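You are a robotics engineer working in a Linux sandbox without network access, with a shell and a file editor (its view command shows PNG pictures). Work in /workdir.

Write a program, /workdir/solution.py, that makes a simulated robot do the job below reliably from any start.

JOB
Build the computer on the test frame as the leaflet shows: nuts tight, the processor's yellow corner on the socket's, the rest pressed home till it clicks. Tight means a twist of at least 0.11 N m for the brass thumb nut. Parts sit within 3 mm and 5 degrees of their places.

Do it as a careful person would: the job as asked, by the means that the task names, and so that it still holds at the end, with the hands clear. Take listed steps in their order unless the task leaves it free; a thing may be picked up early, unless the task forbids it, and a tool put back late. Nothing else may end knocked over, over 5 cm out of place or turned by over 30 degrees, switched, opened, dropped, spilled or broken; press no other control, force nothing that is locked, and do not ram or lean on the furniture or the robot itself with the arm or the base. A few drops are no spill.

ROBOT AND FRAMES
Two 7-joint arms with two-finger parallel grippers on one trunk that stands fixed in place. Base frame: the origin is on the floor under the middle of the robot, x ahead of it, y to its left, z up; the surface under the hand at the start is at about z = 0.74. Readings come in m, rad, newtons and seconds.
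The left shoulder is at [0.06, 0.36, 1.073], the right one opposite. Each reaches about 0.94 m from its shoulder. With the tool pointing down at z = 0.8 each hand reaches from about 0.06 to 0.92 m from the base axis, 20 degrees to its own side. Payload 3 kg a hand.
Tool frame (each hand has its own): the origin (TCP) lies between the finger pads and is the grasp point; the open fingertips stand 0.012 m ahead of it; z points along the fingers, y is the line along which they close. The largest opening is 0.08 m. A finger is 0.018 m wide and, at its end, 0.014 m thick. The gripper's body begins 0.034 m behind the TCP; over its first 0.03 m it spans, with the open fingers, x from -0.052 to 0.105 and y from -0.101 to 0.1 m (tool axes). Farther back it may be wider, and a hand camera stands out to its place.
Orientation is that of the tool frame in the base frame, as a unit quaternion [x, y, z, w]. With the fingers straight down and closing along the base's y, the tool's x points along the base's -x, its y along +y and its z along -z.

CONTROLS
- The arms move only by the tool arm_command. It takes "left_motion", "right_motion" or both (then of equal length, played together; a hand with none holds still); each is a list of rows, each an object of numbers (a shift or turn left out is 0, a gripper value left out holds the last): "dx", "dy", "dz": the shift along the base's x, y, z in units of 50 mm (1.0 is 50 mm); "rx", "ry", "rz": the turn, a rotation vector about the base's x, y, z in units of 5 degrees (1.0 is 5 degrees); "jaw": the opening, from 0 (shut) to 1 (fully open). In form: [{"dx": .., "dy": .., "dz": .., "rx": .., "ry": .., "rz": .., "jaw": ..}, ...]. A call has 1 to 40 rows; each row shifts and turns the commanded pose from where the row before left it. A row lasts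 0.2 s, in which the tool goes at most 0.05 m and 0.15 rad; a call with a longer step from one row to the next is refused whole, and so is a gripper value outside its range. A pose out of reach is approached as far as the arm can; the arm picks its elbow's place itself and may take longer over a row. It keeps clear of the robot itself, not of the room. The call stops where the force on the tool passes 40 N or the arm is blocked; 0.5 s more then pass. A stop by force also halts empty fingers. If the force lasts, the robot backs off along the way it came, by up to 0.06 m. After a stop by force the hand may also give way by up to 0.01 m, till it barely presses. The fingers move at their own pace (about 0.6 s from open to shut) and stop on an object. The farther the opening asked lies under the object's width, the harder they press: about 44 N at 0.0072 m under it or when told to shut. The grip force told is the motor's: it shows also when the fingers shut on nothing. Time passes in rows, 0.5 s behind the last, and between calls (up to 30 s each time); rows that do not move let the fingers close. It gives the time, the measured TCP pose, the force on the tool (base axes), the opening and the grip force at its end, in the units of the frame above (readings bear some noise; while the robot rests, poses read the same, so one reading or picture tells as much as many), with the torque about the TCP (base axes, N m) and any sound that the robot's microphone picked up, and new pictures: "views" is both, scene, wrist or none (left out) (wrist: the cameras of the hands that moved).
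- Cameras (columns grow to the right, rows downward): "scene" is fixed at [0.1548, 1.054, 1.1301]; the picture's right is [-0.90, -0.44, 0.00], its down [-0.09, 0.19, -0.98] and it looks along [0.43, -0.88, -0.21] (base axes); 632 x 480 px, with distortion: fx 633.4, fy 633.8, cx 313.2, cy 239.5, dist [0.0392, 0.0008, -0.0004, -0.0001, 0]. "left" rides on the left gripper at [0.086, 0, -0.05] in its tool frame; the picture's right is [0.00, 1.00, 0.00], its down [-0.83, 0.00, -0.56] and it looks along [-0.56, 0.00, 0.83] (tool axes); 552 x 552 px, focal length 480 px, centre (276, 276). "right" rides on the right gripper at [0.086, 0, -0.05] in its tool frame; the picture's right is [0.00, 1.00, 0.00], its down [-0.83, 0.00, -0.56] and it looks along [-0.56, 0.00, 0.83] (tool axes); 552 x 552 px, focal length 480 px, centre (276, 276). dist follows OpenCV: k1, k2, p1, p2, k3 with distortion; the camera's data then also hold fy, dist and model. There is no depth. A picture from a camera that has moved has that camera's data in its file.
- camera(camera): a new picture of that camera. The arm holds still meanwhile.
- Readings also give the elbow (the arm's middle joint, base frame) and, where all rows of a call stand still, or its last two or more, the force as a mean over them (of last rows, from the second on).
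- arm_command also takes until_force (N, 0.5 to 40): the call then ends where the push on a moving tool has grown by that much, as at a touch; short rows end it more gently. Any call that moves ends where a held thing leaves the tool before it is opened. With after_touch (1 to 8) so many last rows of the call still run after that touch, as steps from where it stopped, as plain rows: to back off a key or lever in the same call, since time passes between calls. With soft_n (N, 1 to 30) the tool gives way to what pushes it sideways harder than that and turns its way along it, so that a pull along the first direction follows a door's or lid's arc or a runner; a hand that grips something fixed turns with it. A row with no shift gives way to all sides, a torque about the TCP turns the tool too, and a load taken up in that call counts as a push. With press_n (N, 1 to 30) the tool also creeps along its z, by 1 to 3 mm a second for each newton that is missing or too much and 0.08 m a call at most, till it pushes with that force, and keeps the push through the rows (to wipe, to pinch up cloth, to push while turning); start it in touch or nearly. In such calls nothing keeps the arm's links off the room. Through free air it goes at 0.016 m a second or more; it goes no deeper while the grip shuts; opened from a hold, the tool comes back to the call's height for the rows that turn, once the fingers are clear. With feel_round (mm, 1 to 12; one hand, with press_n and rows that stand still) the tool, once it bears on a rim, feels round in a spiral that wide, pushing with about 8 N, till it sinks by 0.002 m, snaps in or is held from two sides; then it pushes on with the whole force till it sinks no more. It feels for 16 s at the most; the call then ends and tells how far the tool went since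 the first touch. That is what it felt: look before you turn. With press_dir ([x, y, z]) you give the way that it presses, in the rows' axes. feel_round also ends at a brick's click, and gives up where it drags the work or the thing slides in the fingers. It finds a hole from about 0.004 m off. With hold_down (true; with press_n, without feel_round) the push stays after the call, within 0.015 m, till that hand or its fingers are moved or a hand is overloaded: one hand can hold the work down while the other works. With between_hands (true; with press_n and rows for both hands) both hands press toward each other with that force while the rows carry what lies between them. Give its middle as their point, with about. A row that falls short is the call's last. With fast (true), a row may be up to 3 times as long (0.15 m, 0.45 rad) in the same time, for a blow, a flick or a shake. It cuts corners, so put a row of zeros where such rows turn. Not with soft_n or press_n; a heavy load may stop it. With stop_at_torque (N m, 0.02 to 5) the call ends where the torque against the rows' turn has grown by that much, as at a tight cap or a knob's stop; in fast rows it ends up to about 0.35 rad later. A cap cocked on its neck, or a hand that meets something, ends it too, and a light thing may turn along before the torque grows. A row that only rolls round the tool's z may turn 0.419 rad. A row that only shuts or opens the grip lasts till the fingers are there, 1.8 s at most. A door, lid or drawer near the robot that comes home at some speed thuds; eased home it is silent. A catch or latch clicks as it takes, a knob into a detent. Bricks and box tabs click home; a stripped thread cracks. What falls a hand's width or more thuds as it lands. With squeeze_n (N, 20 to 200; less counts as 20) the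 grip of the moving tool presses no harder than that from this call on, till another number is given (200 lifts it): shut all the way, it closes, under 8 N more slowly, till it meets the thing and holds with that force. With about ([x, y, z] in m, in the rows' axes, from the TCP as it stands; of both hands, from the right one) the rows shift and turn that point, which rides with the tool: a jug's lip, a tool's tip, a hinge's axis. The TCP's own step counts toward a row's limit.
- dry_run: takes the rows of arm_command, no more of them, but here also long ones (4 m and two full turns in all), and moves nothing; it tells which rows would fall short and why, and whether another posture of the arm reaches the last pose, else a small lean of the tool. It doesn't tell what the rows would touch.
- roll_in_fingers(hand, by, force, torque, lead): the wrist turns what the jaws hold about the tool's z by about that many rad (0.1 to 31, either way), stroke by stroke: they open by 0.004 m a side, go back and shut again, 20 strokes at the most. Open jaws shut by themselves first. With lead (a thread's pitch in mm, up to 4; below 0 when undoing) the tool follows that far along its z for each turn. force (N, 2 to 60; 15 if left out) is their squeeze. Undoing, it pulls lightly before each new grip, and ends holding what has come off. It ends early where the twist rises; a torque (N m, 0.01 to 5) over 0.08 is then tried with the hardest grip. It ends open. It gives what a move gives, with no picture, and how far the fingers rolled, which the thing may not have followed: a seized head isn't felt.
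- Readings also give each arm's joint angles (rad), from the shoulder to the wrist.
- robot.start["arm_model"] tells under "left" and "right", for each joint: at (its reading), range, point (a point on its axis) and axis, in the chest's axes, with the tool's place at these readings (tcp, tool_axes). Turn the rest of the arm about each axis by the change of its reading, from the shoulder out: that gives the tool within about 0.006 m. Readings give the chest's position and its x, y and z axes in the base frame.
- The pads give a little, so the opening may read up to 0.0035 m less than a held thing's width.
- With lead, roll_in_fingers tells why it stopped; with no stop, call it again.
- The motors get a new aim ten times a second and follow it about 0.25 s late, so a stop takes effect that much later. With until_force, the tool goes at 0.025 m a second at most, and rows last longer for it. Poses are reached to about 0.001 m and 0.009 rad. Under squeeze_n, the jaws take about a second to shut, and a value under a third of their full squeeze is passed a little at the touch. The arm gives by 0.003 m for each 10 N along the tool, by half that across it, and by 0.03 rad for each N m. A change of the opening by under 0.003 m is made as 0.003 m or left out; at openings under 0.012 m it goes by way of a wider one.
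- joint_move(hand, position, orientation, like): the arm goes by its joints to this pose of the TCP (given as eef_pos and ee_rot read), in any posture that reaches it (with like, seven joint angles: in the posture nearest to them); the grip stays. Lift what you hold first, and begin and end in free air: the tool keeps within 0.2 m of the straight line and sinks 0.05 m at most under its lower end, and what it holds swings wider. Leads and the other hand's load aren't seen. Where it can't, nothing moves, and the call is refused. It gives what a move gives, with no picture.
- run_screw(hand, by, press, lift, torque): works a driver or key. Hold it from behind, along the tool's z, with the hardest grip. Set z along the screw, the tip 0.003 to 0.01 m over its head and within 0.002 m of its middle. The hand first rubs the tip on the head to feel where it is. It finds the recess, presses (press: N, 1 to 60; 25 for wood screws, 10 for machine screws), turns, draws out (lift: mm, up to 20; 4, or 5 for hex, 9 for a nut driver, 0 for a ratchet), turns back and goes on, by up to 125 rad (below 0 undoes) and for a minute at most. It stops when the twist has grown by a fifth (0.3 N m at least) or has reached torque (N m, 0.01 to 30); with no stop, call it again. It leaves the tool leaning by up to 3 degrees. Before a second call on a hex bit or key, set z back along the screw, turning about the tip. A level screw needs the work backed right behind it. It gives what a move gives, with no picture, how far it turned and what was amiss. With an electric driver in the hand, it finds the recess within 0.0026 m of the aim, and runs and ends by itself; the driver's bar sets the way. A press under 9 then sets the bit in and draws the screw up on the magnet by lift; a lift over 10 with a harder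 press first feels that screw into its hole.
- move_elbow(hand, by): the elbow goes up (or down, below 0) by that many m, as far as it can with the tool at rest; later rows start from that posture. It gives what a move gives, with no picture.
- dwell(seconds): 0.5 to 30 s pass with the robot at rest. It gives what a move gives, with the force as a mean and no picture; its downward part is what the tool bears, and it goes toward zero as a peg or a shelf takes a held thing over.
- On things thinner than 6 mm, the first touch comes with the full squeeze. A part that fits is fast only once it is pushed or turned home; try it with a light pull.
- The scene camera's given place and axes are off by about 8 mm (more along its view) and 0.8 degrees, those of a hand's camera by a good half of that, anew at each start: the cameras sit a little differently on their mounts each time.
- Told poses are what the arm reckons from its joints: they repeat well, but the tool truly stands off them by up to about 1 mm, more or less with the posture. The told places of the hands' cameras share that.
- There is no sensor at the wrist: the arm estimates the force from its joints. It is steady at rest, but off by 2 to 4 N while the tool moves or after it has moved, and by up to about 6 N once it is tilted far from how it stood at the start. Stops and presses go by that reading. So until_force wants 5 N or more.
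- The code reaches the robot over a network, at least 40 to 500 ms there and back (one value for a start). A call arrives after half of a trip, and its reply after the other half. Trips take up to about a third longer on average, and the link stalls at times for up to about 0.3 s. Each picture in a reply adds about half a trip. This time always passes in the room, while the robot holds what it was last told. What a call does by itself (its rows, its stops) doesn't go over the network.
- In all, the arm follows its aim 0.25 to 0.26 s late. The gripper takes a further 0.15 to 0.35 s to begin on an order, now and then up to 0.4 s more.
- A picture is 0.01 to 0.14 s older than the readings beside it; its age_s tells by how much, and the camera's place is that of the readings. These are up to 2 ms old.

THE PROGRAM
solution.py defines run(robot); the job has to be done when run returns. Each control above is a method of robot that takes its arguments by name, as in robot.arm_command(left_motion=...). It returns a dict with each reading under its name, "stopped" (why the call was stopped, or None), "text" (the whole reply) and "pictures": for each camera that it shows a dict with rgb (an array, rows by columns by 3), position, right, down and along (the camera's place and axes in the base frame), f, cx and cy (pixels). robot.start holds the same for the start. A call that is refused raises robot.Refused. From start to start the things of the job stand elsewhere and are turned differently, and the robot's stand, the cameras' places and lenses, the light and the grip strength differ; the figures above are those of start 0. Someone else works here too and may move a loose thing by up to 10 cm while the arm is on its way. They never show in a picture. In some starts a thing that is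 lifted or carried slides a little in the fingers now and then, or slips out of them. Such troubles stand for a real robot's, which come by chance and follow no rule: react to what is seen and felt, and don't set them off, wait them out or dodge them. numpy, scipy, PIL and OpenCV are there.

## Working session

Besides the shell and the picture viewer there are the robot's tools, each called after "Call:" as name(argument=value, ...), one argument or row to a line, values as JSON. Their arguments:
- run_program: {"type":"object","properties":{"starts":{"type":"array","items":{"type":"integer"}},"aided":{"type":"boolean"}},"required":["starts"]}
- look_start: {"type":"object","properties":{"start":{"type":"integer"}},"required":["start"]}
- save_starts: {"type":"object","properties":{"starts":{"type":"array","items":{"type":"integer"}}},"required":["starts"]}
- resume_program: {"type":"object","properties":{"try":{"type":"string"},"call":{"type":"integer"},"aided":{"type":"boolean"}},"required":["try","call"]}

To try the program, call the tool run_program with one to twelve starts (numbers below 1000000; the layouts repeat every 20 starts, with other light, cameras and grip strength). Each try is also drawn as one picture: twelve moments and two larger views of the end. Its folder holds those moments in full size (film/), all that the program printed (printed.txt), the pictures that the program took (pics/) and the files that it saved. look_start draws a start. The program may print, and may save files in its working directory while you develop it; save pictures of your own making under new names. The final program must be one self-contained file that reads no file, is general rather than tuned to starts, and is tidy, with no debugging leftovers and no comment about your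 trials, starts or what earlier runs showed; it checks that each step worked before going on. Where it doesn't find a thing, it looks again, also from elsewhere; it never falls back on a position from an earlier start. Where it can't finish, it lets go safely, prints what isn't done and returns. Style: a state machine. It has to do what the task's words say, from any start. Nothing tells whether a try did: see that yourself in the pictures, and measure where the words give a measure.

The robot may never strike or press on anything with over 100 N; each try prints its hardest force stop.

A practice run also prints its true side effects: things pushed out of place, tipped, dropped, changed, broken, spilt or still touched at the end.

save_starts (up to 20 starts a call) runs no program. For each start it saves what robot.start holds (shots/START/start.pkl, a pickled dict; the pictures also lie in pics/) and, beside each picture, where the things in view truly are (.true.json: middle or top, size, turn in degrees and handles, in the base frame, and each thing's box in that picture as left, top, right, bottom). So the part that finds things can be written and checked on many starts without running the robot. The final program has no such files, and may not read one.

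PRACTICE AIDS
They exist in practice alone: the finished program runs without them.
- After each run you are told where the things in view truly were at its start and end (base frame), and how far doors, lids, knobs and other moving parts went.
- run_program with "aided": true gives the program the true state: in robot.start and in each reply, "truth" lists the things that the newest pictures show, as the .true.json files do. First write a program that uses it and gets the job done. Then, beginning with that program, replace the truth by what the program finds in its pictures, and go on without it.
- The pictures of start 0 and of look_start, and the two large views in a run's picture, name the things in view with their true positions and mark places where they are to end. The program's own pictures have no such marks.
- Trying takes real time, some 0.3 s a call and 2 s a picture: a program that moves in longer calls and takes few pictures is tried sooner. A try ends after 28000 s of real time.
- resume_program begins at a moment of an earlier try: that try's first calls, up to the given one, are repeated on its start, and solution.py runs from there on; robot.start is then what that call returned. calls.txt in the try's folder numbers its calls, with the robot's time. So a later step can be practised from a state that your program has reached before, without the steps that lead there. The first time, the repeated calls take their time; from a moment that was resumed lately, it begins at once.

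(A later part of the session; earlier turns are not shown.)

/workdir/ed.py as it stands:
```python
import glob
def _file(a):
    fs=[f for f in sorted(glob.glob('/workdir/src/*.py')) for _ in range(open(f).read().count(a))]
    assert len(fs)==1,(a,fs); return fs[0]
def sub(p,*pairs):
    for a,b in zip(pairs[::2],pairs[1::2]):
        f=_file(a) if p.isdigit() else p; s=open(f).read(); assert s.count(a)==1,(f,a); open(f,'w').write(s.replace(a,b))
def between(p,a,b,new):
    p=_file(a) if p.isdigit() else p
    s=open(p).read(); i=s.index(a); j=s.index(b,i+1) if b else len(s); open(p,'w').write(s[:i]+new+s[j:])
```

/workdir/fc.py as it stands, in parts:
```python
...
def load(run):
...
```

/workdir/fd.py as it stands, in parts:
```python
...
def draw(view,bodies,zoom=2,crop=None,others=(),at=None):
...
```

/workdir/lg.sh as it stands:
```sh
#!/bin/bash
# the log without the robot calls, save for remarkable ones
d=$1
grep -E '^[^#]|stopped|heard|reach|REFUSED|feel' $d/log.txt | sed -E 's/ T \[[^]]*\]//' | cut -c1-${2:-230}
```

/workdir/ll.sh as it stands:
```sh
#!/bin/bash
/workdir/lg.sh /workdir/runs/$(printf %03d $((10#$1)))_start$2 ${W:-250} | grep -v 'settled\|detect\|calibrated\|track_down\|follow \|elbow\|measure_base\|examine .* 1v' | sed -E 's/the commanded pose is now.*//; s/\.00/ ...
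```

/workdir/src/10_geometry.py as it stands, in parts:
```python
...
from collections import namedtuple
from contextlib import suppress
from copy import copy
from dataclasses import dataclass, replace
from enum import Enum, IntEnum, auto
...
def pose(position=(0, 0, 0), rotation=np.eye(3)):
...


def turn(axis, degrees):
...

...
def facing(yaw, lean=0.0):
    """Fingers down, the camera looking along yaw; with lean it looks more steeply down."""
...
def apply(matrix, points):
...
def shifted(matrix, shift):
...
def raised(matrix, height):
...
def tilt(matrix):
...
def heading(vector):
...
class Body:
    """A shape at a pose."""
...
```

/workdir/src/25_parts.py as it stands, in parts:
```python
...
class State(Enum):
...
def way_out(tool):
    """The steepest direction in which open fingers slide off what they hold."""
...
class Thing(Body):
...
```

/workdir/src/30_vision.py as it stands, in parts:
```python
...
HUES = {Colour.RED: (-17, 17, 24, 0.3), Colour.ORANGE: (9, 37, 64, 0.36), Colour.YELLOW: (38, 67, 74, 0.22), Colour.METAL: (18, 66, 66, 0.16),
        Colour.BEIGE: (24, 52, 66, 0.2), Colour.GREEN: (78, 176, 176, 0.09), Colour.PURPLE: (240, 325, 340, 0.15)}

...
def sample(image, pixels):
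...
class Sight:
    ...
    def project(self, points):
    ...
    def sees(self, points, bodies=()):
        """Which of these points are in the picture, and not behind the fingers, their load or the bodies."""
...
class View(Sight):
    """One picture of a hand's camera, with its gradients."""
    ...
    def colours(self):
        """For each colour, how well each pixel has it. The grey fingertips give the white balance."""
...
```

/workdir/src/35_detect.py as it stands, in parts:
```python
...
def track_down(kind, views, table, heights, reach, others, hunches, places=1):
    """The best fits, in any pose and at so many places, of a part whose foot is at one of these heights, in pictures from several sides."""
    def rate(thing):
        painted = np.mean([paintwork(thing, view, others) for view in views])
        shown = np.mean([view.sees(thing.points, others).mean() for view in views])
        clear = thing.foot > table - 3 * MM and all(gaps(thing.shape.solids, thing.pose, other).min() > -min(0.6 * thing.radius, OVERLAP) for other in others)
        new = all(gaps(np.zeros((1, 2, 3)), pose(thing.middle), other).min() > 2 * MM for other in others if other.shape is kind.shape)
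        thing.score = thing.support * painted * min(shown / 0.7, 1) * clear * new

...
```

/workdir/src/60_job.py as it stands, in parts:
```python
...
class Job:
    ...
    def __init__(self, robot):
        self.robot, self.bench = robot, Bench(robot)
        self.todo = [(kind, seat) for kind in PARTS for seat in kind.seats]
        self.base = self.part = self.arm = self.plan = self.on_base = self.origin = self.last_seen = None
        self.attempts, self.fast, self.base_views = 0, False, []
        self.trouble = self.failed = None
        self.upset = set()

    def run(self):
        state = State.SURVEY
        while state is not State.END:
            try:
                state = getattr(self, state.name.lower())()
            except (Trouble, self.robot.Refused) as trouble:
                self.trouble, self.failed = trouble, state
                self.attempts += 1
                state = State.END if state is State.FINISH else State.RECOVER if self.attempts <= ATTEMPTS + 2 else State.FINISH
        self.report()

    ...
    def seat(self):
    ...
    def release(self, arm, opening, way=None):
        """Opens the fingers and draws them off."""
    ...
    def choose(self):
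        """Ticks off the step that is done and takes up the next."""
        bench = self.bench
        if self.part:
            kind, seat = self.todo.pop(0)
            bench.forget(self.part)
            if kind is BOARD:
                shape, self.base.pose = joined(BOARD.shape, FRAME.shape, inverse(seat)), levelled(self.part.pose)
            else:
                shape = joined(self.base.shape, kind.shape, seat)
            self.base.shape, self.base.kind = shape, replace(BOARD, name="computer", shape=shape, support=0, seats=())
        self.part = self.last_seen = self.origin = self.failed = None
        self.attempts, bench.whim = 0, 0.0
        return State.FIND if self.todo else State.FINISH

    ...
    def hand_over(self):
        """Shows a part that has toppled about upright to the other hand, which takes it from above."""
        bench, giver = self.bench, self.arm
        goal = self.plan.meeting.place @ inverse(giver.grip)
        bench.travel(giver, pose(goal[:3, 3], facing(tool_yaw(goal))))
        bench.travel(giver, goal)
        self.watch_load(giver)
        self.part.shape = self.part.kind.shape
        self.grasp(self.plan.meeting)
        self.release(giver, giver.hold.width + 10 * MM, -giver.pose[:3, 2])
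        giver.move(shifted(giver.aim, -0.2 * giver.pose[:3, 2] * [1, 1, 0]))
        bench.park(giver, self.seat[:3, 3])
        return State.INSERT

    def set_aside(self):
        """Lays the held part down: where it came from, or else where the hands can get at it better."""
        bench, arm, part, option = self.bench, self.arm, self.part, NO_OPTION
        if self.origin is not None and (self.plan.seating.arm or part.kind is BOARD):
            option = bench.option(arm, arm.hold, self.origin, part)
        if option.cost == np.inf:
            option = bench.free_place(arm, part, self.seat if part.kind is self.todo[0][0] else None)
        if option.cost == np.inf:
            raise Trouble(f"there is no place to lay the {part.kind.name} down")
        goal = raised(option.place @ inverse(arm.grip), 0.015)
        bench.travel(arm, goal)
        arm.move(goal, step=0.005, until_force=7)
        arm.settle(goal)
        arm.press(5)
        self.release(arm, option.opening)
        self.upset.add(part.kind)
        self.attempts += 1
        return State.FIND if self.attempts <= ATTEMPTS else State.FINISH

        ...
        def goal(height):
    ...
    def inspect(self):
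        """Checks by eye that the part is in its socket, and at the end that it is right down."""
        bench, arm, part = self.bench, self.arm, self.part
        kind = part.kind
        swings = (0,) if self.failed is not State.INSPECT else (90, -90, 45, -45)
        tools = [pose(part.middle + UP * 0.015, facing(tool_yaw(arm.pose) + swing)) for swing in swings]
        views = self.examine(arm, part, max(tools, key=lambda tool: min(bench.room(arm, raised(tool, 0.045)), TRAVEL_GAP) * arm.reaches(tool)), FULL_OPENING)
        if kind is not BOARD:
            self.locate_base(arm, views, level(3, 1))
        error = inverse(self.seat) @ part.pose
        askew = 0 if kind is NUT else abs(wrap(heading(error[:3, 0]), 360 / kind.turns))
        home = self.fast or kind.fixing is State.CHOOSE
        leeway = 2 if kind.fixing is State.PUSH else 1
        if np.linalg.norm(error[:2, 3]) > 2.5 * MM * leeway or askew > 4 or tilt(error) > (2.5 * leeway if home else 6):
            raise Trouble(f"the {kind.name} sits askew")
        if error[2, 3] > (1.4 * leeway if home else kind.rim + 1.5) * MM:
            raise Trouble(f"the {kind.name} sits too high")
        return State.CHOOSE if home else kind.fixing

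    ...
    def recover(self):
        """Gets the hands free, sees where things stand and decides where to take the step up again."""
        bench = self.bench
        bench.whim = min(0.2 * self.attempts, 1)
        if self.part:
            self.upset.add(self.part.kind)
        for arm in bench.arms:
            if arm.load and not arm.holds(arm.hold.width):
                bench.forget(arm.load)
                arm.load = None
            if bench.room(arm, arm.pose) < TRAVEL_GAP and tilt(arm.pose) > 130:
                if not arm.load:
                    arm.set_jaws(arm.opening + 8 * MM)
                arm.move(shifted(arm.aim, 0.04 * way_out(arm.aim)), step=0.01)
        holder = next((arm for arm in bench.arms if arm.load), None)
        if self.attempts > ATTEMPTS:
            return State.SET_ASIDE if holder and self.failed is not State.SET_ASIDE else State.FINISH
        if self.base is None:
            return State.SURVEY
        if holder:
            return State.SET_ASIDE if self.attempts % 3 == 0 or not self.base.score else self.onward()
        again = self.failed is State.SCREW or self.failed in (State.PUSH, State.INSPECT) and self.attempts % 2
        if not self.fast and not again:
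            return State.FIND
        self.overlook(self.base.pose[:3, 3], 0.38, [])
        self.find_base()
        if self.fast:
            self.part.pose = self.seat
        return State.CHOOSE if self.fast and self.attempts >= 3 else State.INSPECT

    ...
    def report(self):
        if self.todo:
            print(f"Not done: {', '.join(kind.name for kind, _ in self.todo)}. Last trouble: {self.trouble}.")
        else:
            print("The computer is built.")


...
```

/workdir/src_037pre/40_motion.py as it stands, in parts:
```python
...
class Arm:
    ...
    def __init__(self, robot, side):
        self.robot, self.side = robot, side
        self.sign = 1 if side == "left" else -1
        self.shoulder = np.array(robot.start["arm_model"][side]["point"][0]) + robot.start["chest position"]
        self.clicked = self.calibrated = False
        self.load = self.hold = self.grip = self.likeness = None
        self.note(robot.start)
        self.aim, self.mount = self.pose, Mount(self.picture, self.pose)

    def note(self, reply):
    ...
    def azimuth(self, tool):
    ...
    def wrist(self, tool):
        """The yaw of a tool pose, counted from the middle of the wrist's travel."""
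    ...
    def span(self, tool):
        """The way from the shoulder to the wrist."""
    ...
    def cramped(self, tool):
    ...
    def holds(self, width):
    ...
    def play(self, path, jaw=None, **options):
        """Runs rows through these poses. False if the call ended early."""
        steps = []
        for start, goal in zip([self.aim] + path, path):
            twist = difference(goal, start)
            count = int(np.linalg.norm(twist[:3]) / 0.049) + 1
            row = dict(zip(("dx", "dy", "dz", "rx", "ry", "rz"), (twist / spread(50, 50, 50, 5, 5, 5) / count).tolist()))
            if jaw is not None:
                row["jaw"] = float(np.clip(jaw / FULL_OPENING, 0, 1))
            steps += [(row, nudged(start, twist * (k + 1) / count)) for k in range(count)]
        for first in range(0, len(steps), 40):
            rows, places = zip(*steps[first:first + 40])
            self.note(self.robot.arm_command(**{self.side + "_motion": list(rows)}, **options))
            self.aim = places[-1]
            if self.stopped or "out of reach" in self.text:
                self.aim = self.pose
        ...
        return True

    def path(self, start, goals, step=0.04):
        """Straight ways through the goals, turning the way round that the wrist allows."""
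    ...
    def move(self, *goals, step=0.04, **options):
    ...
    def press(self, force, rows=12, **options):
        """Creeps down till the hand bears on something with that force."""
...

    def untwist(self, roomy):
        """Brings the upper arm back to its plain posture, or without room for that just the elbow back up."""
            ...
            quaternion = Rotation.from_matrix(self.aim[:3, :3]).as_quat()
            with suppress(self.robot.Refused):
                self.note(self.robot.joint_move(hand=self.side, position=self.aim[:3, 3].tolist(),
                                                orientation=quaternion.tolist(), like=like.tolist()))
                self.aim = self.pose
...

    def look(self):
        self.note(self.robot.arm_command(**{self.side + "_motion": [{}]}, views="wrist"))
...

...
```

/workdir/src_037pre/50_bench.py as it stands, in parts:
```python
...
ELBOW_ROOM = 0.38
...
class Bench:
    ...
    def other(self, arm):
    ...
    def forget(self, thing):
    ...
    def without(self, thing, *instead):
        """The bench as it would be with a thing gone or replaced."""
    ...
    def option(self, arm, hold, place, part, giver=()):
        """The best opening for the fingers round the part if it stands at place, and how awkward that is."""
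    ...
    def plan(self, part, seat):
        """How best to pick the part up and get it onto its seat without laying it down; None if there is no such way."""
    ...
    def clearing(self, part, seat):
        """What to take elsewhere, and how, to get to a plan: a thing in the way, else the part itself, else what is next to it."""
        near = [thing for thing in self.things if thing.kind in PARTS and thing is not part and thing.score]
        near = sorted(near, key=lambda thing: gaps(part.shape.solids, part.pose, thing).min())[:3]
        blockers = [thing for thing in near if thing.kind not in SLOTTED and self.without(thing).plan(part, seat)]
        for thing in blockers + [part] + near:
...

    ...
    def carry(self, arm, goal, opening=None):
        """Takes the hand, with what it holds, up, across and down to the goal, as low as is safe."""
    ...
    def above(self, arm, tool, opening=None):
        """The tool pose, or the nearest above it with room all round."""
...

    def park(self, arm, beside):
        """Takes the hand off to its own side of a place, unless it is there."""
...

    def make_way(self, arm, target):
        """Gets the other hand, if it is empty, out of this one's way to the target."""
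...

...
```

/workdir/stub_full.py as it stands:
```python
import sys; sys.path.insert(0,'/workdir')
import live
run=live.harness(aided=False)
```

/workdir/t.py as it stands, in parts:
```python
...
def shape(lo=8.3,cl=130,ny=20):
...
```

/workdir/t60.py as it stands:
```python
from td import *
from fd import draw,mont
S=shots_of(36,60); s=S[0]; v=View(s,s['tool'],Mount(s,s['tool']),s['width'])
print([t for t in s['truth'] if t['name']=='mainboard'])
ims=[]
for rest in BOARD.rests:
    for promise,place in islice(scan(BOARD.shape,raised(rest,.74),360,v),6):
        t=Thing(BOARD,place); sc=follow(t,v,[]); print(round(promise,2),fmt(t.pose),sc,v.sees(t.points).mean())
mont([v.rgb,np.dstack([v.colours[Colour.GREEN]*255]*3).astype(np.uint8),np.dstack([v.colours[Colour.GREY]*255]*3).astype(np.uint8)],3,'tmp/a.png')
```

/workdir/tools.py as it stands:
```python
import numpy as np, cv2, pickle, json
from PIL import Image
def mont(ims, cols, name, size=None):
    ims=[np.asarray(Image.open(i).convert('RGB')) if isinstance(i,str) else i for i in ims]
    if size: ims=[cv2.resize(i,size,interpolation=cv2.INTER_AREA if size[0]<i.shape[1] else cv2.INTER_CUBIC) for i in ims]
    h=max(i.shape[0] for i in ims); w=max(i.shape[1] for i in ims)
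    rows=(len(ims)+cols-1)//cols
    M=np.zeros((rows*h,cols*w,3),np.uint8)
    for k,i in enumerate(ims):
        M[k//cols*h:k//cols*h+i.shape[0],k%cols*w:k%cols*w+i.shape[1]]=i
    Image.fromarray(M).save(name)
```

View /workdir/tmp/a.png

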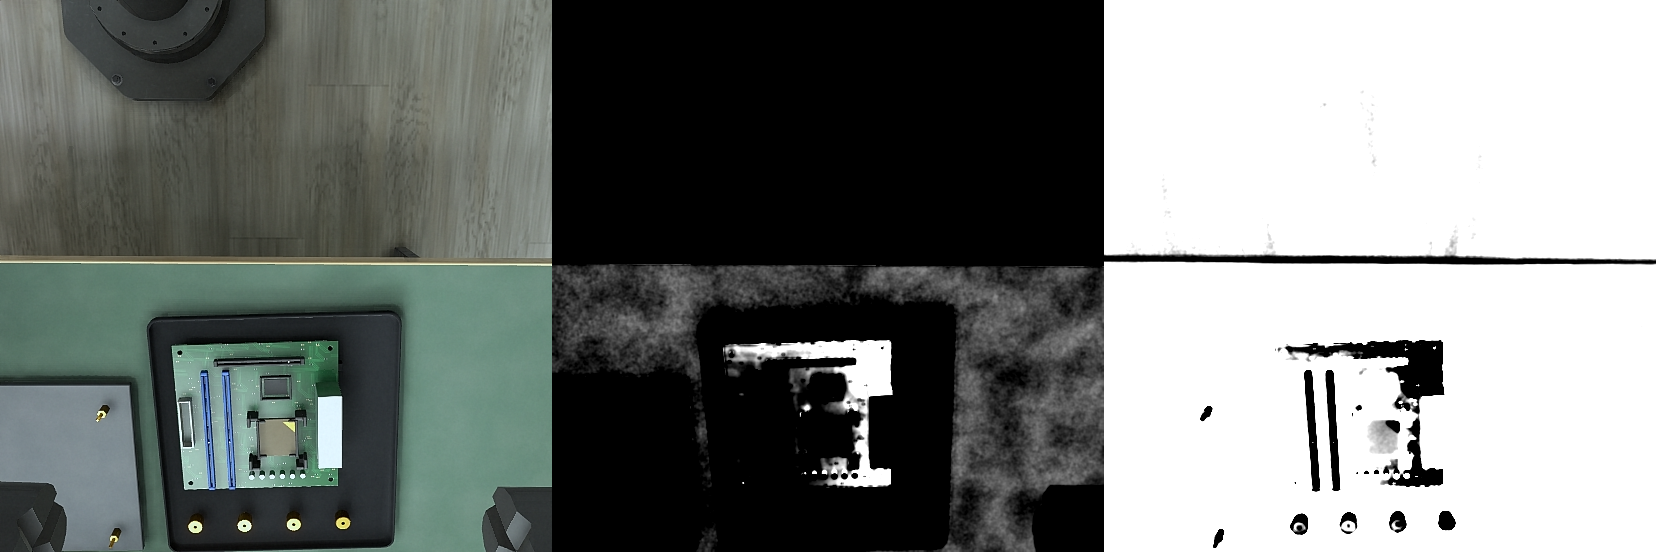

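```bash
cd /workdir && export OMP_NUM_THREADS=1 && python3 - <<'E'
from ed import *
sub('30',"Colour.GREEN: (78, 176, 176, 0.09)","Colour.GREEN: (78, 176, 176, 0.04)")
E
python3 t60.py; (python3 td2.py real "PARTS+FURNITURE" > tmp/real_after.txt 2>&1 & python3 ttd.py "[46,48,65,66,67,68]" x > tmp/b.txt 2>&1; wait); cat tmp/real_after.txt tmp/b.txt | cut -c1-220
```

```text
[{'name': 'mainboard', 'centre': [0.622, 0.233, 0.77], 'size': [0.17, 0.17, 0.034], 'yaw': -88.0, 'tilt': 0, 'foot_top_z': [0.753, 0.787]}]
0.9 635.63 231.01 754.30 / -88.58 0.00 0.00 0.2853182116523643 1.0
0.77 634.34 233.19 754.30 / -100.23 0.00 0.00 0.0 1.0
0.75 639.83 238.67 754.30 / 96.14 0.00 0.00 0.0 1.0
0.74 631.60 230.45 754.30 / -79.77 0.00 0.00 0.0 1.0
0.74 637.08 175.59 754.30 / -90.00 0.00 0.00 0.0 1.0
0.72 639.83 235.93 754.30 / 85.91 0.00 0.00 0.0 1.0
mainboard: hit 14 [0.29 0.38 0.62] miss 0 [] fp 0 []
thumb nut: hit 63 [0.31 0.43 0.53] miss 0 [] fp 33 [(0.4, 114, 0), (0.37, 101, 0), (0.37, 62, 3), (0.32, 118, 0)]
processor: hit 15 [0.41 0.58 0.66] miss 0 [] fp 3 [(0.32, 61, 3), (0.3, 60, 3), (0.24, 73, 3)]
chipset cooler: hit 26 [0.49 0.68 0.76] miss 3 [(62, 2), (62, 4), (73, 2)] fp 3 [(0.43, 62, 4), (0.42, 73, 2), (0.37, 62, 2)]
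heat sink: hit 10 [0.41 0.46 0.52] miss 0 [] fp 8 [(0.36, 145, 0), (0.35, 135, 0), (0.35, 60, 3), (0.34, 61, 3)]
fan: hit 17 [0.56 0.59 0.67] miss 0 [] fp 4 [(0.32, 143, 0), (0.32, 125, 0), (0.25, 62, 3), (0.21, 118, 0)]
power module: hit 20 [0.31 0.44 0.57] miss 1 [(62, 1)] fp 1 [(0.38, 62, 1)]
memory module: hit 36 [0.42 0.48 0.58] miss 0 [] fp 0 []
graphics card: hit 22 [0.2 0.4 0.5] miss 0 [] fp 0 []
test frame: hit 4 [0.5  0.53 0.6 ] miss 0 [] fp 0 []
mainboard tray: hit 12 [0.48 0.57 0.62] miss 0 [] fp 1 [(0.36, 61, 6)]
component tray: hit 11 [0.19 0.53 0.63] miss 0 [] fp 3 [(0.22, 62, 3), (0.2, 136, 0), (0.18, 156, 0)]
leaflet: hit 3 [0.37 0.38 0.44] miss 0 [] fp 0 []
46 cessor 0 ok  far  near [0 2mm 0.64 0.80 888] [178 1mm 0.32 0.72 518] [178 1mm 0.32 0.72 518] 0+29s
48 cessor 0 ok  far  near [0 2mm 0.48 0.80 896] [179 2mm 0.32 0.70 505] [179 2mm 0.32 0.70 505] 0+24s
65 fan 90 ok  far  near [90 1mm 0.25 0.52 767] [90 1mm 0.16 0.51 789] [29 49mm 0.09 0.12 132] 0+15s
66 fan 180 ok  far  near [180 1mm 0.60 0.60 1048] [0 1mm 0.64 0.64 734] [171 1mm 0.29 0.29 493] 0+16s
67 module 90 ok  far  near [89 0mm 0.60 0.60 581] [89 4mm 0.42 0.42 406] [88 3mm 0.39 0.39 378] 0+21s
68 module 90 ok  far  near [89 1mm 0.35 0.56 540] [87 4mm 0.22 0.35 352] [91 4mm 0.19 0.31 310] 0+21s
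```

```bash
cd /workdir && export OMP_NUM_THREADS=1 && cat > t65.py <<'E'
from fd import *
D=pickle.load(open('drops.pkl','rb')); K={k.name:k for k in PARTS+FURNITURE}
d=D[65]; kind=FAN; c=np.array(d['truth']['centre']); others=[]
for n,p,s in d['things']:
    t=Thing(K.get(n,BOARD),p); t.shape=copy(t.shape); t.shape.solids=s; others+=[t]
far,near=([View(s,s['tool'],d['mount'],s['width']) for s in d[w]] for w in('far','near'))
ts=track_down(kind,near+far,.74,[.747],.03+Body(kind.shape,np.eye(4)).radius*1.5,others,[]); t=ts[0]
for v in near+far:
    out=[]
    for col,P in t.shape.paint.items():
        P=apply(t.pose,P); s=v.sees(P,[t,*others]); out.append(f'{col.name} {s.sum()} {sample(v.colours[col],v.project(P[s])).mean() if s.any() else 0:.2f}')
    print(out,v.sees(t.points,others).mean())
mont([draw(v,[t],crop=400,others=others) for v in near],3,'tmp/a.png')
E
python3 t65.py
```

```text
['GREY 7 0.73', 'ORANGE 0 0.00'] 0.8608695652173913
['GREY 12 0.55', 'ORANGE 9 0.84'] 0.8608695652173913
['GREY 10 0.89', 'ORANGE 9 0.00'] 0.8608695652173913
['GREY 8 0.94', 'ORANGE 9 0.00'] 0.8608695652173913
['GREY 12 0.55', 'ORANGE 9 0.89'] 0.8608695652173913
['GREY 10 0.44', 'ORANGE 9 0.86'] 0.8608695652173913
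```

```bash
cd /workdir && ./ll.sh 36 73 | grep -n "hand_over\|TROUBLE\|joint\|reach" | head -30 | cut -c1-330; grep -n "out of reach" runs/036_start73/log.txt | head -3 | cut -c1-700
```

```text
28:!! TROUBLE pick the fingers met something on their way to the power module
37:!! TROUBLE pick the fingers met something on their way to the power module
46:!! TROUBLE pick the fingers met something on their way to the power module
55:!! TROUBLE pick the fingers met something on their way to the power module
64:!! TROUBLE pick the fingers met something on their way to the power module
73:!! TROUBLE pick the fingers met something on their way to the power module
84:#260 t=819 r move by=0.3 | 387.9 95.1 777.2 ypr -1.8 -0.1 0.2 F [0.6, 0.8, -1.0] w 33.0/34 right hand out of reach, approached as far as the arm can: row 1
96:== hand_over:power module try 7 call 318
101:#336 t=1052 l arm_ motion=28 | 358.9 18.4 980.3 ypr -77.1 -78.4 -1.9 F [0.5, 0.7, -2.0] w 61.2/0 left hand out of reach, approached as far as the arm can: row 6 (row 6: joint 6 at its end (1 is at the shoulder); short by 09 m and 0.105 rad)
102:!! TROUBLE hand_over the left hand was stopped on its way
106:#337 t=1053 l arm_ motion=25 | 357.6 20.1 980.4 ypr -77.1 -77.9 -1.8 F [0.3, 0.4, -1.5] w 61.2/0 left hand out of reach, approached as far as the arm can: row 3 (row 3: joint 6 at its end (1 is at the shoulder); short by 08 m and 0.087 rad)
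107:!! TROUBLE insert the left hand was stopped on its way
110:#338 t=1057 l arm_ motion=25 | 356.7 29.2 981.4 ypr -76.2 -76.4 -1.8 F [1.1, 0.0, -1.8] w 61.2/0 left hand out of reach, approached as far as the arm can: row 3 (row 3: joint 6 at its end (1 is at the shoulder); short by 0.018 m and 0.07 rad)
111:!! TROUBLE set_aside the left hand was stopped on its way
115:#339 t=1058 l arm_ motion=25 | 356.5 30.2 981.2 ypr -75.1 -75.9 -3.0 F [0.4, -1.3, -1.2] w 61.2/0 left hand out of reach, approached as far as the arm can: row 3 (row 3: joint 6 at its end (1 is at the shoulder); short by 07 m and 0.087 rad)
116:!! TROUBLE insert the left hand was stopped on its way
119:#340 t=1062 l arm_ motion=25 | 356.5 42.5 981.4 ypr -74.3 -74.5 -2.6 F [0.0, -1.9, -2.1] w 61.2/0 left hand out of reach, approached as far as the arm can: row 3 (row 3: joint 4, 6 at its end (1 is at the shoulder); short by 0.016 m and 0.052 rad)
120:!! TROUBLE set_aside the left hand was stopped on its way
124:#344 t=1073 l arm_ motion=24 | 356.0 44.9 981.8 ypr -73.9 -73.7 -2.6 F [-0.5, -1.4, -1.4] w 61.2/0 left hand out of reach, approached as far as the arm can: row 3 (row 3: joint 4, 6 at its end (1 is at the shoulder); short by 09 m and 0.087 rad)
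125:!! TROUBLE finish the left hand was stopped on its way
1047:#260 t=819 r move by=0.3 | 387.9 95.1 777.2 ypr -1.8 -0.1 0.2 F [0.6, 0.8, -1.0] T [-0.24, 0.14, 0.0] w 33.0/34 right hand out of reach, approached as far as the arm can: row 1
1321:#336 t=1052 l arm_ motion=28 | 358.9 18.4 980.3 ypr -77.1 -78.4 -1.9 F [0.5, 0.7, -2.0] T [-0.09, 0.25, 0.17] w 61.2/0 left hand out of reach, approached as far as the arm can: row 6 (row 6: joint 6 at its end (1 is at the shoulder); short by 0.009 m and 0.105 rad)
1326:#337 t=1053 l arm_ motion=25 | 357.6 20.1 980.4 ypr -77.1 -77.9 -1.8 F [0.3, 0.4, -1.5] T [-0.06, 0.23, 0.3] w 61.2/0 left hand out of reach, approached as far as the arm can: row 3 (row 3: joint 6 at its end (1 is at the shoulder); short by 0.008 m and 0.087 rad)
```

```bash
cd /workdir && export OMP_NUM_THREADS=1 && python3 - <<'E'
from ed import *
sub('35',"painted = np.mean([paintwork","painted = np.median([paintwork")
sub('60',"leeway = 2 if kind.fixing is State.PUSH else 1","leeway = 1 if kind in (NUT, PROCESSOR) else 2")
between('40','    def untwist(self, roomy):','    def look(self):','''    def swing(self, goal):
        """Goes by the joints to a tool pose that points down, into the arm's plain posture. False if it cannot."""
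        like = [-self.sign * np.radians(self.azimuth(goal)) - 0.3, 0.3, 0.3, 2.1, 0.2, 0.8, np.radians(self.sign * self.wrist(goal) - 45)]
        try:
            self.note(self.robot.joint_move(hand=self.side, position=goal[:3, 3].tolist(), like=np.array(like).tolist(),
                                            orientation=Rotation.from_matrix(goal[:3, :3]).as_quat().tolist()))
        except self.robot.Refused:
            return False
        self.aim, self.jammed = self.pose, False
        return not self.stopped

    def untwist(self, roomy):
        """Brings the upper arm back to its plain posture, or without room for that just the elbow back up."""
        if self.cramped(self.pose) or tilt(self.pose) < 130:
            return
        aside = turn("z", heading(self.span(self.pose)))[:, 1]
        if roomy and not -0.3 < self.joints[2] < 0.8:
            self.swing(self.aim)
        elif abs((self.elbow - self.shoulder) @ aside) > 0.15:
            self.note(self.robot.move_elbow(hand=self.side, by=0.3))

''')
sub('40',"self.clicked = self.calibrated = False","self.clicked = self.calibrated = self.jammed = False",
'''            self.aim = places[-1]
            if self.stopped or "out of reach" in self.text:''','''            self.aim, self.jammed = places[-1], "out of reach" in self.text
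            if self.stopped or self.jammed:''',"from contextlib import suppress\n","")
between('50','    def park(self, arm, beside):','    def make_way','''    def berth(self, arm, beside, height=0.24):
        """Where the hand waits, off to its own side of a place."""
        spot = [np.clip(beside[0], 0.42, 0.5), beside[1] + (ELBOW_ROOM + 0.04) * arm.sign, self.table + height]
        return self.above(arm, pose(spot, facing(0)))

    def straighten(self, arm):
        """Gets an arm that is bent to a joint's end, or points sideways, back into its plain posture."""
        arm.play(arm.path(arm.aim, [raised(arm.aim, max(self.table + 0.24 - arm.aim[2, 3], 0))]))
        if arm.pose[2, 3] > self.table + 0.17:
            arm.swing(self.berth(arm, arm.shoulder * [0, 0, 0], 0.3))

''')
E
grep -n "def make_way" -A8 src/50_bench.py; grep -n "park" src/*.py; grep -c "joint_move\|l join\|r join" runs/034_*/log.txt; grep " join " runs/034_start40/log.txt | head -3 | cut -c1-420
```

```text
206:    def make_way(self, arm, target):
207-        """Gets the other hand, if it is empty, out of this one's way to the target."""
208-        if not self.other(arm).load:
209-            self.park(self.other(arm), target)
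210-
211-    def travel(self, arm, tool, opening=None):
212-        """Takes the hand to the tool pose, or as near above it as there is room; close to the shoulder, from farther out."""
213-        self.make_way(arm, tool[:3, 3])
214-        if arm.cramped(tool) and not arm.load and (arm.joints[2] < -0.3 or not arm.cramped(arm.pose) and apart(tool, arm.pose) > 0.15):
src/50_bench.py:209:            self.park(self.other(arm), target)
src/60_job.py:352:        bench.park(giver, self.seat[:3, 3])
src/60_job.py:522:            self.bench.park(arm, self.base.pose[:3, 3])
runs/034_start40/log.txt:1
runs/034_start47/log.txt:6
runs/034_start52/log.txt:9
runs/034_start53/log.txt:16
#239 t=714 l join sition=[0.49985, 0.4742566404452695, 0.9799] tation=[0.0, 1.0, 0.0, 0.0] like=[-0.5540057134716531, -0.157, 0.3, 2.496, 0.2, 0.796, -0.194] | 500.0 474.3 980.2 ypr -0.1 0.2 -0.0 F [-1.4, -1.7, -0.4] T [0.15, -0.16, 0.03] w 79.9/0
```

```bash
cd /workdir && export OMP_NUM_THREADS=1 && python3 - <<'E'
from ed import *
between('50','    def straighten(self, arm):','    def make_way','''    def park(self, arm, beside):
        """Takes the hand off to its own side of a place, unless it is there."""
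        if (arm.pose[1, 3] - beside[1]) * arm.sign < ELBOW_ROOM:
            self.carry(arm, self.berth(arm, beside))

    def straighten(self, arm):
        """Gets an arm that points sideways, or is bent to a joint's end, up and back into its plain posture."""
        beside = max(self.other(arm).pose[:3, 3], np.zeros(3), key=lambda spot: spot[1] * arm.sign)
        arm.play(arm.path(arm.aim, [raised(arm.aim, max(self.table + 0.24 - arm.aim[2, 3], 0))]))
        if arm.pose[2, 3] > self.table + 0.17:
            arm.swing(self.berth(arm, beside, 0.3))

''')
between('40','        like = [-self.sign','        try:','''        pan, roll = np.radians([-self.sign * self.azimuth(goal), self.sign * self.wrist(goal) - 45])
        like = np.array([pan - 0.3, self.joints[1], 0.3, self.joints[3], 0.2, 0.8, roll])
''')
sub('40',"like=np.array(like).tolist()","like=like.tolist()",
"into the arm's plain posture. False if it cannot.","into the arm's plain posture, if it can.",
'''        try:
            self.note(self.robot.joint_move''','''        with suppress(self.robot.Refused):
            self.note(self.robot.joint_move''','''        except self.robot.Refused:
            return False
        self.aim, self.jammed = self.pose, False
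        return not self.stopped
''','''            self.aim, self.jammed = self.pose, False
''',"from copy import copy\n","from contextlib import suppress\nfrom copy import copy\n")
sub('60','''        giver.move(shifted(giver.aim, -0.2 * giver.pose[:3, 2] * [1, 1, 0]))
        bench.park(giver, self.seat[:3, 3])
''','''        giver.move(shifted(giver.aim, -0.2 * giver.pose[:3, 2] * [1, 1, 0]))
        bench.straighten(giver)
''','''        for arm in bench.arms:
            if arm.load and not arm.holds(arm.hold.width):
''','''        for arm in bench.arms:
            awry = arm.jammed or tilt(arm.pose) < 130 and not arm.load
            if arm.load and not arm.holds(arm.hold.width):
''','''                arm.move(shifted(arm.aim, 0.04 * way_out(arm.aim)), step=0.01)
''','''                arm.play(arm.path(arm.aim, [shifted(arm.aim, 0.04 * way_out(arm.aim))], 0.01))
            if awry:
                bench.straighten(arm)
''',"        arm.press(5)\n        self.release(arm, option.opening)","        arm.press(8)\n        self.release(arm, option.opening)",
'''            self.bench.park(arm, self.base.pose[:3, 3])
''','''            self.bench.carry(arm, self.bench.berth(arm, self.base.pose[:3, 3], 0.4))
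''','''                self.trouble, self.failed = trouble, state
''','''                print(f"Trouble in {state.name.lower()}: {trouble}.")
                self.failed = state
''','''        self.trouble = self.failed = None
''','''        self.failed = None
''','''            print(f"Not done: {', '.join(kind.name for kind, _ in self.todo)}. Last trouble: {self.trouble}.")''','''            print(f"Not done: {', '.join(kind.name for kind, _ in self.todo)}.")''',
'''            bench.forget(self.part)
            if kind is BOARD:''','''            print(f"Fitted: {kind.name}.")
            bench.forget(self.part)
            if kind is BOARD:''')
sub('50','''        near = [thing for thing in self.things if thing.kind in PARTS and thing is not part and thing.score]
''','''        loose = [thing for thing in self.things if thing.kind in PARTS and thing is not part and thing.score]
        near = [thing for thing in loose if thing.kind not in SLOTTED or tilt(thing.pose) > 30]
''',"if thing.kind not in SLOTTED and self.without(thing).plan(part, seat)]","if self.without(thing).plan(part, seat)]")
E
cat tp.py; sed -n '/def recover/,/def finish/p' src/60_job.py
```

```text
from ik import *
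K={k.name:k for k in PARTS}
def opt(o): return f'{o.arm.side[0]} c{o.cost:.1f} rise {90-tilt(o.hold.pose):.0f}{"xyz"[np.abs(o.hold.pose[:3,1]).argmax()]} lean {180-tilt(o.place@o.hold.pose):.0f}' if o.cost<np.inf else '-'
def ikm(o): m=ik_margin(o.arm.side,o.place@o.hold.pose); return '' if m[0]>.15 else f' IK!{m[0]:.2f} j{m[1]}'
def say(p):
    if not p: return 'NONE'
    s=opt(p.pick)+ikm(p.pick)
    if p.meeting.arm: s+=' | give'+ikm(p.pick._replace(place=p.meeting.place))+' take '+opt(p.meeting)+ikm(p.meeting)
    return s
def ck(start,kind):
    for f in sorted(glob.glob(f'runs/034_start{start}/ck*.pkl')):
        j=load_ck(34,int(f[-8:-4]),start)
        if j.todo[0][0] is kind and j.base is not None and j.part is not None and not any(a.load for a in j.bench.arms): return j
if __name__=='__main__':
  rs=np.random.default_rng(int(sys.argv[2]))
  for name in sys.argv[1].split(','):
    kind=[k for k in PARTS if name in k.name][-1]
    for start in (40,47,52):
        j=ck(start,kind); b=j.bench; home=j.part.pose[:3,3]; b.forget(j.part)
        for a in b.arms: a.hold=None
        faces={'side':turn('y',90),'side2':turn('x',90),'flip':turn('x',180),'up':np.eye(3)}
        use={NUT:['side','side','flip'],PROCESSOR:['flip','up'],COOLER:['side','side2','flip'],SINK:['side','flip'],FAN:['flip','side'],POWER:['side2'],MEMORY:['side','side'],CARD:['side2','side2']}[kind]
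        for f in use:
            while True:
                s=rs.uniform(0,1); at=home*(1-s)+j.seat[:3,3]*s+rs.normal(size=3)*.03
                R=turn('z',rs.uniform(0,360))@faces[f]@turn('z',180*rs.integers(2)); t=Thing(kind,pose(rotation=R)); t.pose=shifted(resting(t.shape,R,0),[*at[:2],.84])
                while min(gaps(t.shape.solids,raised(t.pose,-.0005),o).min() for o in b.fixed())>0: t.pose=raised(t.pose,-.0005)
                if t.middle[2]<.80: break
            t.score=.5; bb=b.without(None,t); t0=time.time(); p=bb.plan(t,j.seat); out=say(p)
            if not p:
                try:
                    th,p=bb.clearing(t,j.seat); out=f'aside {th.kind.name[-6:] if th is not t else ""} {"" if p.pick.hold.square else "skew "}'+say(p)
                    if th is t:
                        arm=p.pick.arm; arm.hold=p.pick.hold; o=bb.free_place(arm,t,j.seat)
                        if o.cost<np.inf: l=Thing(kind,o.place); out+=' => '+say(bb.without(t,l).plan(l,j.seat))
                        else: out+=' NO PLACE'
                except Trouble as e: out='NO PICK'
            print(start,name,f,np.round(t.middle*1e3),out,f'{time.time()-t0:.0f}s',flush=True)
    def recover(self):
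        """Gets the hands free, sees where things stand and decides where to take the step up again."""
        bench = self.bench
        bench.whim = min(0.2 * self.attempts, 1)
        if self.part:
            self.upset.add(self.part.kind)
        for arm in bench.arms:
            awry = arm.jammed or tilt(arm.pose) < 130 and not arm.load
            if arm.load and not arm.holds(arm.hold.width):
                bench.forget(arm.load)
                arm.load = None
            if bench.room(arm, arm.pose) < TRAVEL_GAP and tilt(arm.pose) > 130:
                if not arm.load:
                    arm.set_jaws(arm.opening + 8 * MM)
                arm.play(arm.path(arm.aim, [shifted(arm.aim, 0.04 * way_out(arm.aim))], 0.01))
            if awry:
                bench.straighten(arm)
        holder = next((arm for arm in bench.arms if arm.load), None)
        if self.attempts > ATTEMPTS:
            return State.SET_ASIDE if holder and self.failed is not State.SET_ASIDE else State.FINISH
        if self.base is None:
            return State.SURVEY
        if holder:
            return State.SET_ASIDE if self.attempts % 3 == 0 or not self.base.score else self.onward()
        again = self.failed is State.SCREW or self.failed in (State.PUSH, State.INSPECT) and self.attempts % 2
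        if not self.fast and not again:
            return State.FIND
        self.overlook(self.base.pose[:3, 3], 0.38, [])
        self.find_base()
        if self.fast:
            self.part.pose = self.seat
        return State.CHOOSE if self.fast and self.attempts >= 3 else State.INSPECT

    def finish(self):
```

```bash
cd /workdir && export OMP_NUM_THREADS=1 && python3 - <<'E'
from ed import *
sub('60','''            awry = arm.jammed or tilt(arm.pose) < 130 and not arm.load
            if arm.load and not arm.holds(arm.hold.width):
                bench.forget(arm.load)
                arm.load = None
''','''            if arm.load and not arm.holds(arm.hold.width):
                bench.forget(arm.load)
                arm.load = None
            awry = arm.jammed or tilt(arm.pose) < 130 and not arm.load
''')
s=open('dev.py').read()
s+='''Arm.jammed=False\n'''
open('dev.py','w').write(s)
E
cat src/*.py > tmp/all.py && python3 -m pyflakes tmp/all.py 2>/dev/null; python3 -c "import dev" && cp stub_full.py solution.py && rm -rf src_037 && cp -r src src_037 && (timeout 900 python3 tp.py proc 3 > tmp/tp_proc.txt 2>&1 &)
```

```text
(no output)
```

Call:
run_program(
  starts=[213,215,201,218],
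)

```text
start 213: the program ran to its end; ended at 3029 s after 1059 calls; force stops 1, the hardest at 40 N; side effects: none; picture: runs/040_start213/film.png
truly, at the start (base frame, m): test frame middle [0.394, -0.174, 0.758], turned -92.0 degrees; mainboard middle [0.364, 0.092, 0.77], turned -92.0 degrees; processor middle [0.303, -0.465, 0.755], turned -91.0 degrees; brass thumb nut middle [0.496, 0.178, 0.752], turned -92.0 degrees; brass thumb nut middle [0.495, 0.123, 0.752], turned -92.0 degrees; brass thumb nut middle [0.493, 0.068, 0.752], turned -92.0 degrees; brass thumb nut middle [0.491, 0.013, 0.752], turned -92.0 degrees; processor heat sink middle [0.303, -0.54, 0.762], turned -91.0 degrees; processor fan middle [0.393, -0.541, 0.751], turned -91.0 degrees; copper chipset cooler middle [0.471, -0.372, 0.752], turned -91.0 degrees; yellow power module middle [0.404, -0.441, 0.75], turned 88.0 degrees; red memory module middle [0.341, -0.361, 0.761], turned -91.0 degrees; red memory module middle [0.34, -0.401, 0.761], turned -91.0 degrees; purple graphics card middle [0.497, -0.503, 0.78], turned -91.0 degrees; black mainboard tray middle [0.394, 0.111, 0.746], turned -92.0 degrees; beige component tray middle [0.394, -0.456, 0.749], turned -91.0 degrees
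truly, at the end (base frame, m): test frame middle [0.393, -0.174, 0.758], turned -92.0 degrees; mainboard middle [0.394, -0.174, 0.781], turned -92.0 degrees; brass thumb nut middle [0.314, -0.249, 0.774], turned -101.0 degrees; brass thumb nut middle [0.468, -0.254, 0.774], turned -114.0 degrees; brass thumb nut middle [0.319, -0.095, 0.774], turned -109.0 degrees; processor heat sink middle [0.416, -0.155, 0.792], turned -92.0 degrees; processor fan middle [0.416, -0.155, 0.812], turned -92.0 degrees; copper chipset cooler middle [0.358, -0.153, 0.775], turned 89.0 degrees; yellow power module middle [0.392, -0.249, 0.783], turned -91.0 degrees; red memory module middle [0.405, -0.204, 0.784], turned -92.0 degrees; red memory module middle [0.404, -0.227, 0.784], turned -92.0 degrees; purple graphics card middle [0.321, -0.168, 0.803], turned -92.0 degrees; beige component tray middle [0.394, -0.456, 0.749], turned -91.0 degrees; black mainboard tray middle [0.394, 0.111, 0.746], turned -92.0 degrees
Fitted: mainboard.
Fitted: thumb nut.
Fitted: thumb nut.
Fitted: thumb nut.
Fitted: thumb nut.
Trouble in insert: the processor has slipped out.
Fitted: processor.
Fitted: chipset cooler.
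Fitted: heat sink.
Fitted: fan.
Trouble in set_aside: the right hand was stopped on its way.
Trouble in hand_over: the right hand was stopped on its way.
Fitted: power module.
Trouble in insert: the memory module does not go in.
Trouble in insert: the memory module does not go in.
Trouble in push: the memory module does not click.
Trouble in push: the memory module does not click.
Fitted: memory module.
Fitted: memory module.
Fitted: graphics card.
The computer is built.

start 215: the program ran to its end; ended at 2786 s after 1009 calls; force stops 1, the hardest at 40 N; side effects: none; picture: runs/040_start215/film.png
truly, at the start (base frame, m): test frame middle [0.456, -0.113, 0.758], turned -92.0 degrees; mainboard middle [0.412, 0.142, 0.77], turned -83.0 degrees; processor middle [0.352, -0.428, 0.755], turned -94.0 degrees; brass thumb nut middle [0.53, 0.247, 0.752], turned -83.0 degrees; brass thumb nut middle [0.537, 0.193, 0.752], turned -83.0 degrees; brass thumb nut middle [0.544, 0.138, 0.752], turned -83.0 degrees; brass thumb nut middle [0.55, 0.084, 0.752], turned -83.0 degrees; processor heat sink middle [0.347, -0.503, 0.762], turned -94.0 degrees; processor fan middle [0.437, -0.51, 0.751], turned -94.0 degrees; copper chipset cooler middle [0.525, -0.346, 0.752], turned -94.0 degrees; yellow power module middle [0.398, -0.408, 0.75], turned -75.0 degrees; red memory module middle [0.396, -0.326, 0.761], turned -94.0 degrees; red memory module middle [0.393, -0.366, 0.761], turned -94.0 degrees; purple graphics card middle [0.543, -0.478, 0.78], turned -94.0 degrees; beige component tray middle [0.443, -0.425, 0.749], turned -94.0 degrees; black mainboard tray middle [0.44, 0.166, 0.746], turned -83.0 degrees
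truly, at the end (base frame, m): test frame middle [0.455, -0.113, 0.758], turned -92.0 degrees; mainboard middle [0.455, -0.113, 0.781], turned -92.0 degrees; brass thumb nut middle [0.529, -0.192, 0.774], turned -68.0 degrees; brass thumb nut middle [0.375, -0.187, 0.774], turned -55.0 degrees; brass thumb nut middle [0.381, -0.033, 0.774], turned -99.0 degrees; processor heat sink middle [0.478, -0.094, 0.792], turned -92.0 degrees; processor fan middle [0.478, -0.094, 0.812], turned -92.0 degrees; copper chipset cooler middle [0.42, -0.092, 0.775], turned 88.0 degrees; yellow power module middle [0.453, -0.188, 0.783], turned -92.0 degrees; red memory module middle [0.466, -0.144, 0.783], turned -92.0 degrees; red memory module middle [0.466, -0.166, 0.784], turned -92.0 degrees; purple graphics card middle [0.383, -0.107, 0.803], turned -92.0 degrees; beige component tray middle [0.443, -0.425, 0.749], turned -94.0 degrees; black mainboard tray middle [0.44, 0.166, 0.746], turned -83.0 degrees
truly, parts that move: brown mailer right front ear turns from 90 (shut) to 0 (open) degrees: -0 at the start, -0 to -0 on the way, -0 at the end
Fitted: mainboard.
Fitted: thumb nut.
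Fitted: thumb nut.
Trouble in pick: the thumb nut is not where it was.
Fitted: thumb nut.
Trouble in pick: the right hand was stopped on its way.
Fitted: thumb nut.
Fitted: processor.
Fitted: chipset cooler.
Fitted: heat sink.
Fitted: fan.
Fitted: power module.
Trouble in inspect: the memory module is not where it was.
Fitted: memory module.
Fitted: memory module.
Fitted: graphics card.
The computer is built.

start 201: the program ran to its end; ended at 2575 s after 878 calls; force stops 0; side effects: none; picture: runs/040_start201/film.png
truly, at the start (base frame, m): test frame middle [0.445, -0.163, 0.758], turned -89.0 degrees; mainboard middle [0.379, 0.086, 0.77], turned -130.0 degrees; processor middle [0.341, -0.494, 0.755], turned -86.0 degrees; brass thumb nut middle [0.539, 0.197, 0.752], turned -89.0 degrees; brass thumb nut middle [0.539, 0.142, 0.752], turned -89.0 degrees; brass thumb nut middle [0.54, 0.087, 0.752], turned -89.0 degrees; brass thumb nut middle [0.54, 0.032, 0.752], turned -89.0 degrees; processor heat sink middle [0.348, -0.569, 0.762], turned -86.0 degrees; processor fan middle [0.438, -0.562, 0.751], turned -86.0 degrees; copper chipset cooler middle [0.499, -0.386, 0.752], turned -86.0 degrees; yellow power module middle [0.473, -0.456, 0.75], turned 136.0 degrees; red memory module middle [0.369, -0.386, 0.761], turned -86.0 degrees; red memory module middle [0.372, -0.426, 0.761], turned -86.0 degrees; purple graphics card middle [0.537, -0.514, 0.78], turned -86.0 degrees; computer leaflet middle [0.712, -0.163, 0.873], turned -86.0 degrees; beige component tray middle [0.431, -0.477, 0.749], turned -86.0 degrees
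truly, at the end (base frame, m): test frame middle [0.444, -0.163, 0.758], turned -89.0 degrees; mainboard middle [0.444, -0.163, 0.781], turned -89.0 degrees; brass thumb nut middle [0.368, -0.241, 0.774], turned -132.0 degrees; brass thumb nut middle [0.52, -0.085, 0.774], turned -105.0 degrees; brass thumb nut middle [0.366, -0.087, 0.774], turned -105.0 degrees; processor heat sink middle [0.466, -0.142, 0.792], turned -89.0 degrees; processor fan middle [0.466, -0.142, 0.812], turned -89.0 degrees; copper chipset cooler middle [0.408, -0.144, 0.775], turned 91.0 degrees; yellow power module middle [0.446, -0.238, 0.783], turned 91.0 degrees; red memory module middle [0.457, -0.193, 0.784], turned -89.0 degrees; red memory module middle [0.458, -0.215, 0.784], turned -89.0 degrees; purple graphics card middle [0.372, -0.16, 0.803], turned -89.0 degrees; beige component tray middle [0.431, -0.477, 0.749], turned -85.0 degrees; black mainboard tray middle [0.439, 0.126, 0.746], turned -89.0 degrees
Fitted: mainboard.
Fitted: thumb nut.
Fitted: thumb nut.
Fitted: thumb nut.
Fitted: thumb nut.
Fitted: processor.
Fitted: chipset cooler.
Fitted: heat sink.
Fitted: fan.
Trouble in inspect: the power module is not where it was.
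Fitted: power module.
Fitted: memory module.
Fitted: memory module.
Fitted: graphics card.
The computer is built.

start 218: the program ran to its end; ended at 2366 s after 921 calls; force stops 1, the hardest at 40 N; side effects: none; picture: runs/040_start218/film.png
truly, at the start (base frame, m): test frame middle [0.386, -0.166, 0.758], turned -87.0 degrees; mainboard middle [0.355, 0.121, 0.77], turned -101.0 degrees; processor middle [0.311, -0.45, 0.755], turned -92.0 degrees; brass thumb nut middle [0.491, 0.25, 0.752], turned -87.0 degrees; brass thumb nut middle [0.495, 0.195, 0.752], turned -87.0 degrees; brass thumb nut middle [0.498, 0.14, 0.752], turned -87.0 degrees; brass thumb nut middle [0.501, 0.085, 0.752], turned -87.0 degrees; processor heat sink middle [0.31, -0.525, 0.762], turned -92.0 degrees; processor fan middle [0.4, -0.528, 0.751], turned -92.0 degrees; copper chipset cooler middle [0.481, -0.361, 0.752], turned -92.0 degrees; yellow power module middle [0.452, -0.457, 0.75], turned 143.0 degrees; red memory module middle [0.351, -0.347, 0.761], turned -92.0 degrees; red memory module middle [0.35, -0.387, 0.761], turned -92.0 degrees; purple graphics card middle [0.504, -0.492, 0.78], turned -92.0 degrees; beige component tray middle [0.403, -0.443, 0.749], turned -92.0 degrees; black mainboard tray middle [0.396, 0.174, 0.746], turned -87.0 degrees
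truly, at the end (base frame, m): test frame middle [0.385, -0.166, 0.758], turned -87.0 degrees; mainboard middle [0.386, -0.166, 0.781], turned -87.0 degrees; brass thumb nut middle [0.312, -0.247, 0.774], turned -96.0 degrees; brass thumb nut middle [0.466, -0.239, 0.774], turned -62.0 degrees; brass thumb nut middle [0.458, -0.086, 0.774], turned -134.0 degrees; brass thumb nut middle [0.305, -0.093, 0.774], turned -81.0 degrees; processor heat sink middle [0.407, -0.145, 0.792], turned -87.0 degrees; processor fan middle [0.407, -0.145, 0.812], turned -87.0 degrees; copper chipset cooler middle [0.349, -0.148, 0.775], turned 93.0 degrees; yellow power module middle [0.39, -0.241, 0.783], turned -87.0 degrees; red memory module middle [0.399, -0.196, 0.784], turned -87.0 degrees; red memory module middle [0.401, -0.218, 0.784], turned -87.0 degrees; purple graphics card middle [0.313, -0.166, 0.803], turned -87.0 degrees; black mainboard tray middle [0.396, 0.174, 0.746], turned -87.0 degrees; beige component tray middle [0.403, -0.443, 0.749], turned -92.0 degrees
Fitted: mainboard.
Fitted: thumb nut.
Fitted: thumb nut.
Fitted: thumb nut.
Fitted: thumb nut.
Fitted: processor.
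Fitted: chipset cooler.
Fitted: heat sink.
Fitted: fan.
Fitted: power module.
Fitted: memory module.
Fitted: memory module.
Fitted: graphics card.
The computer is built.
```

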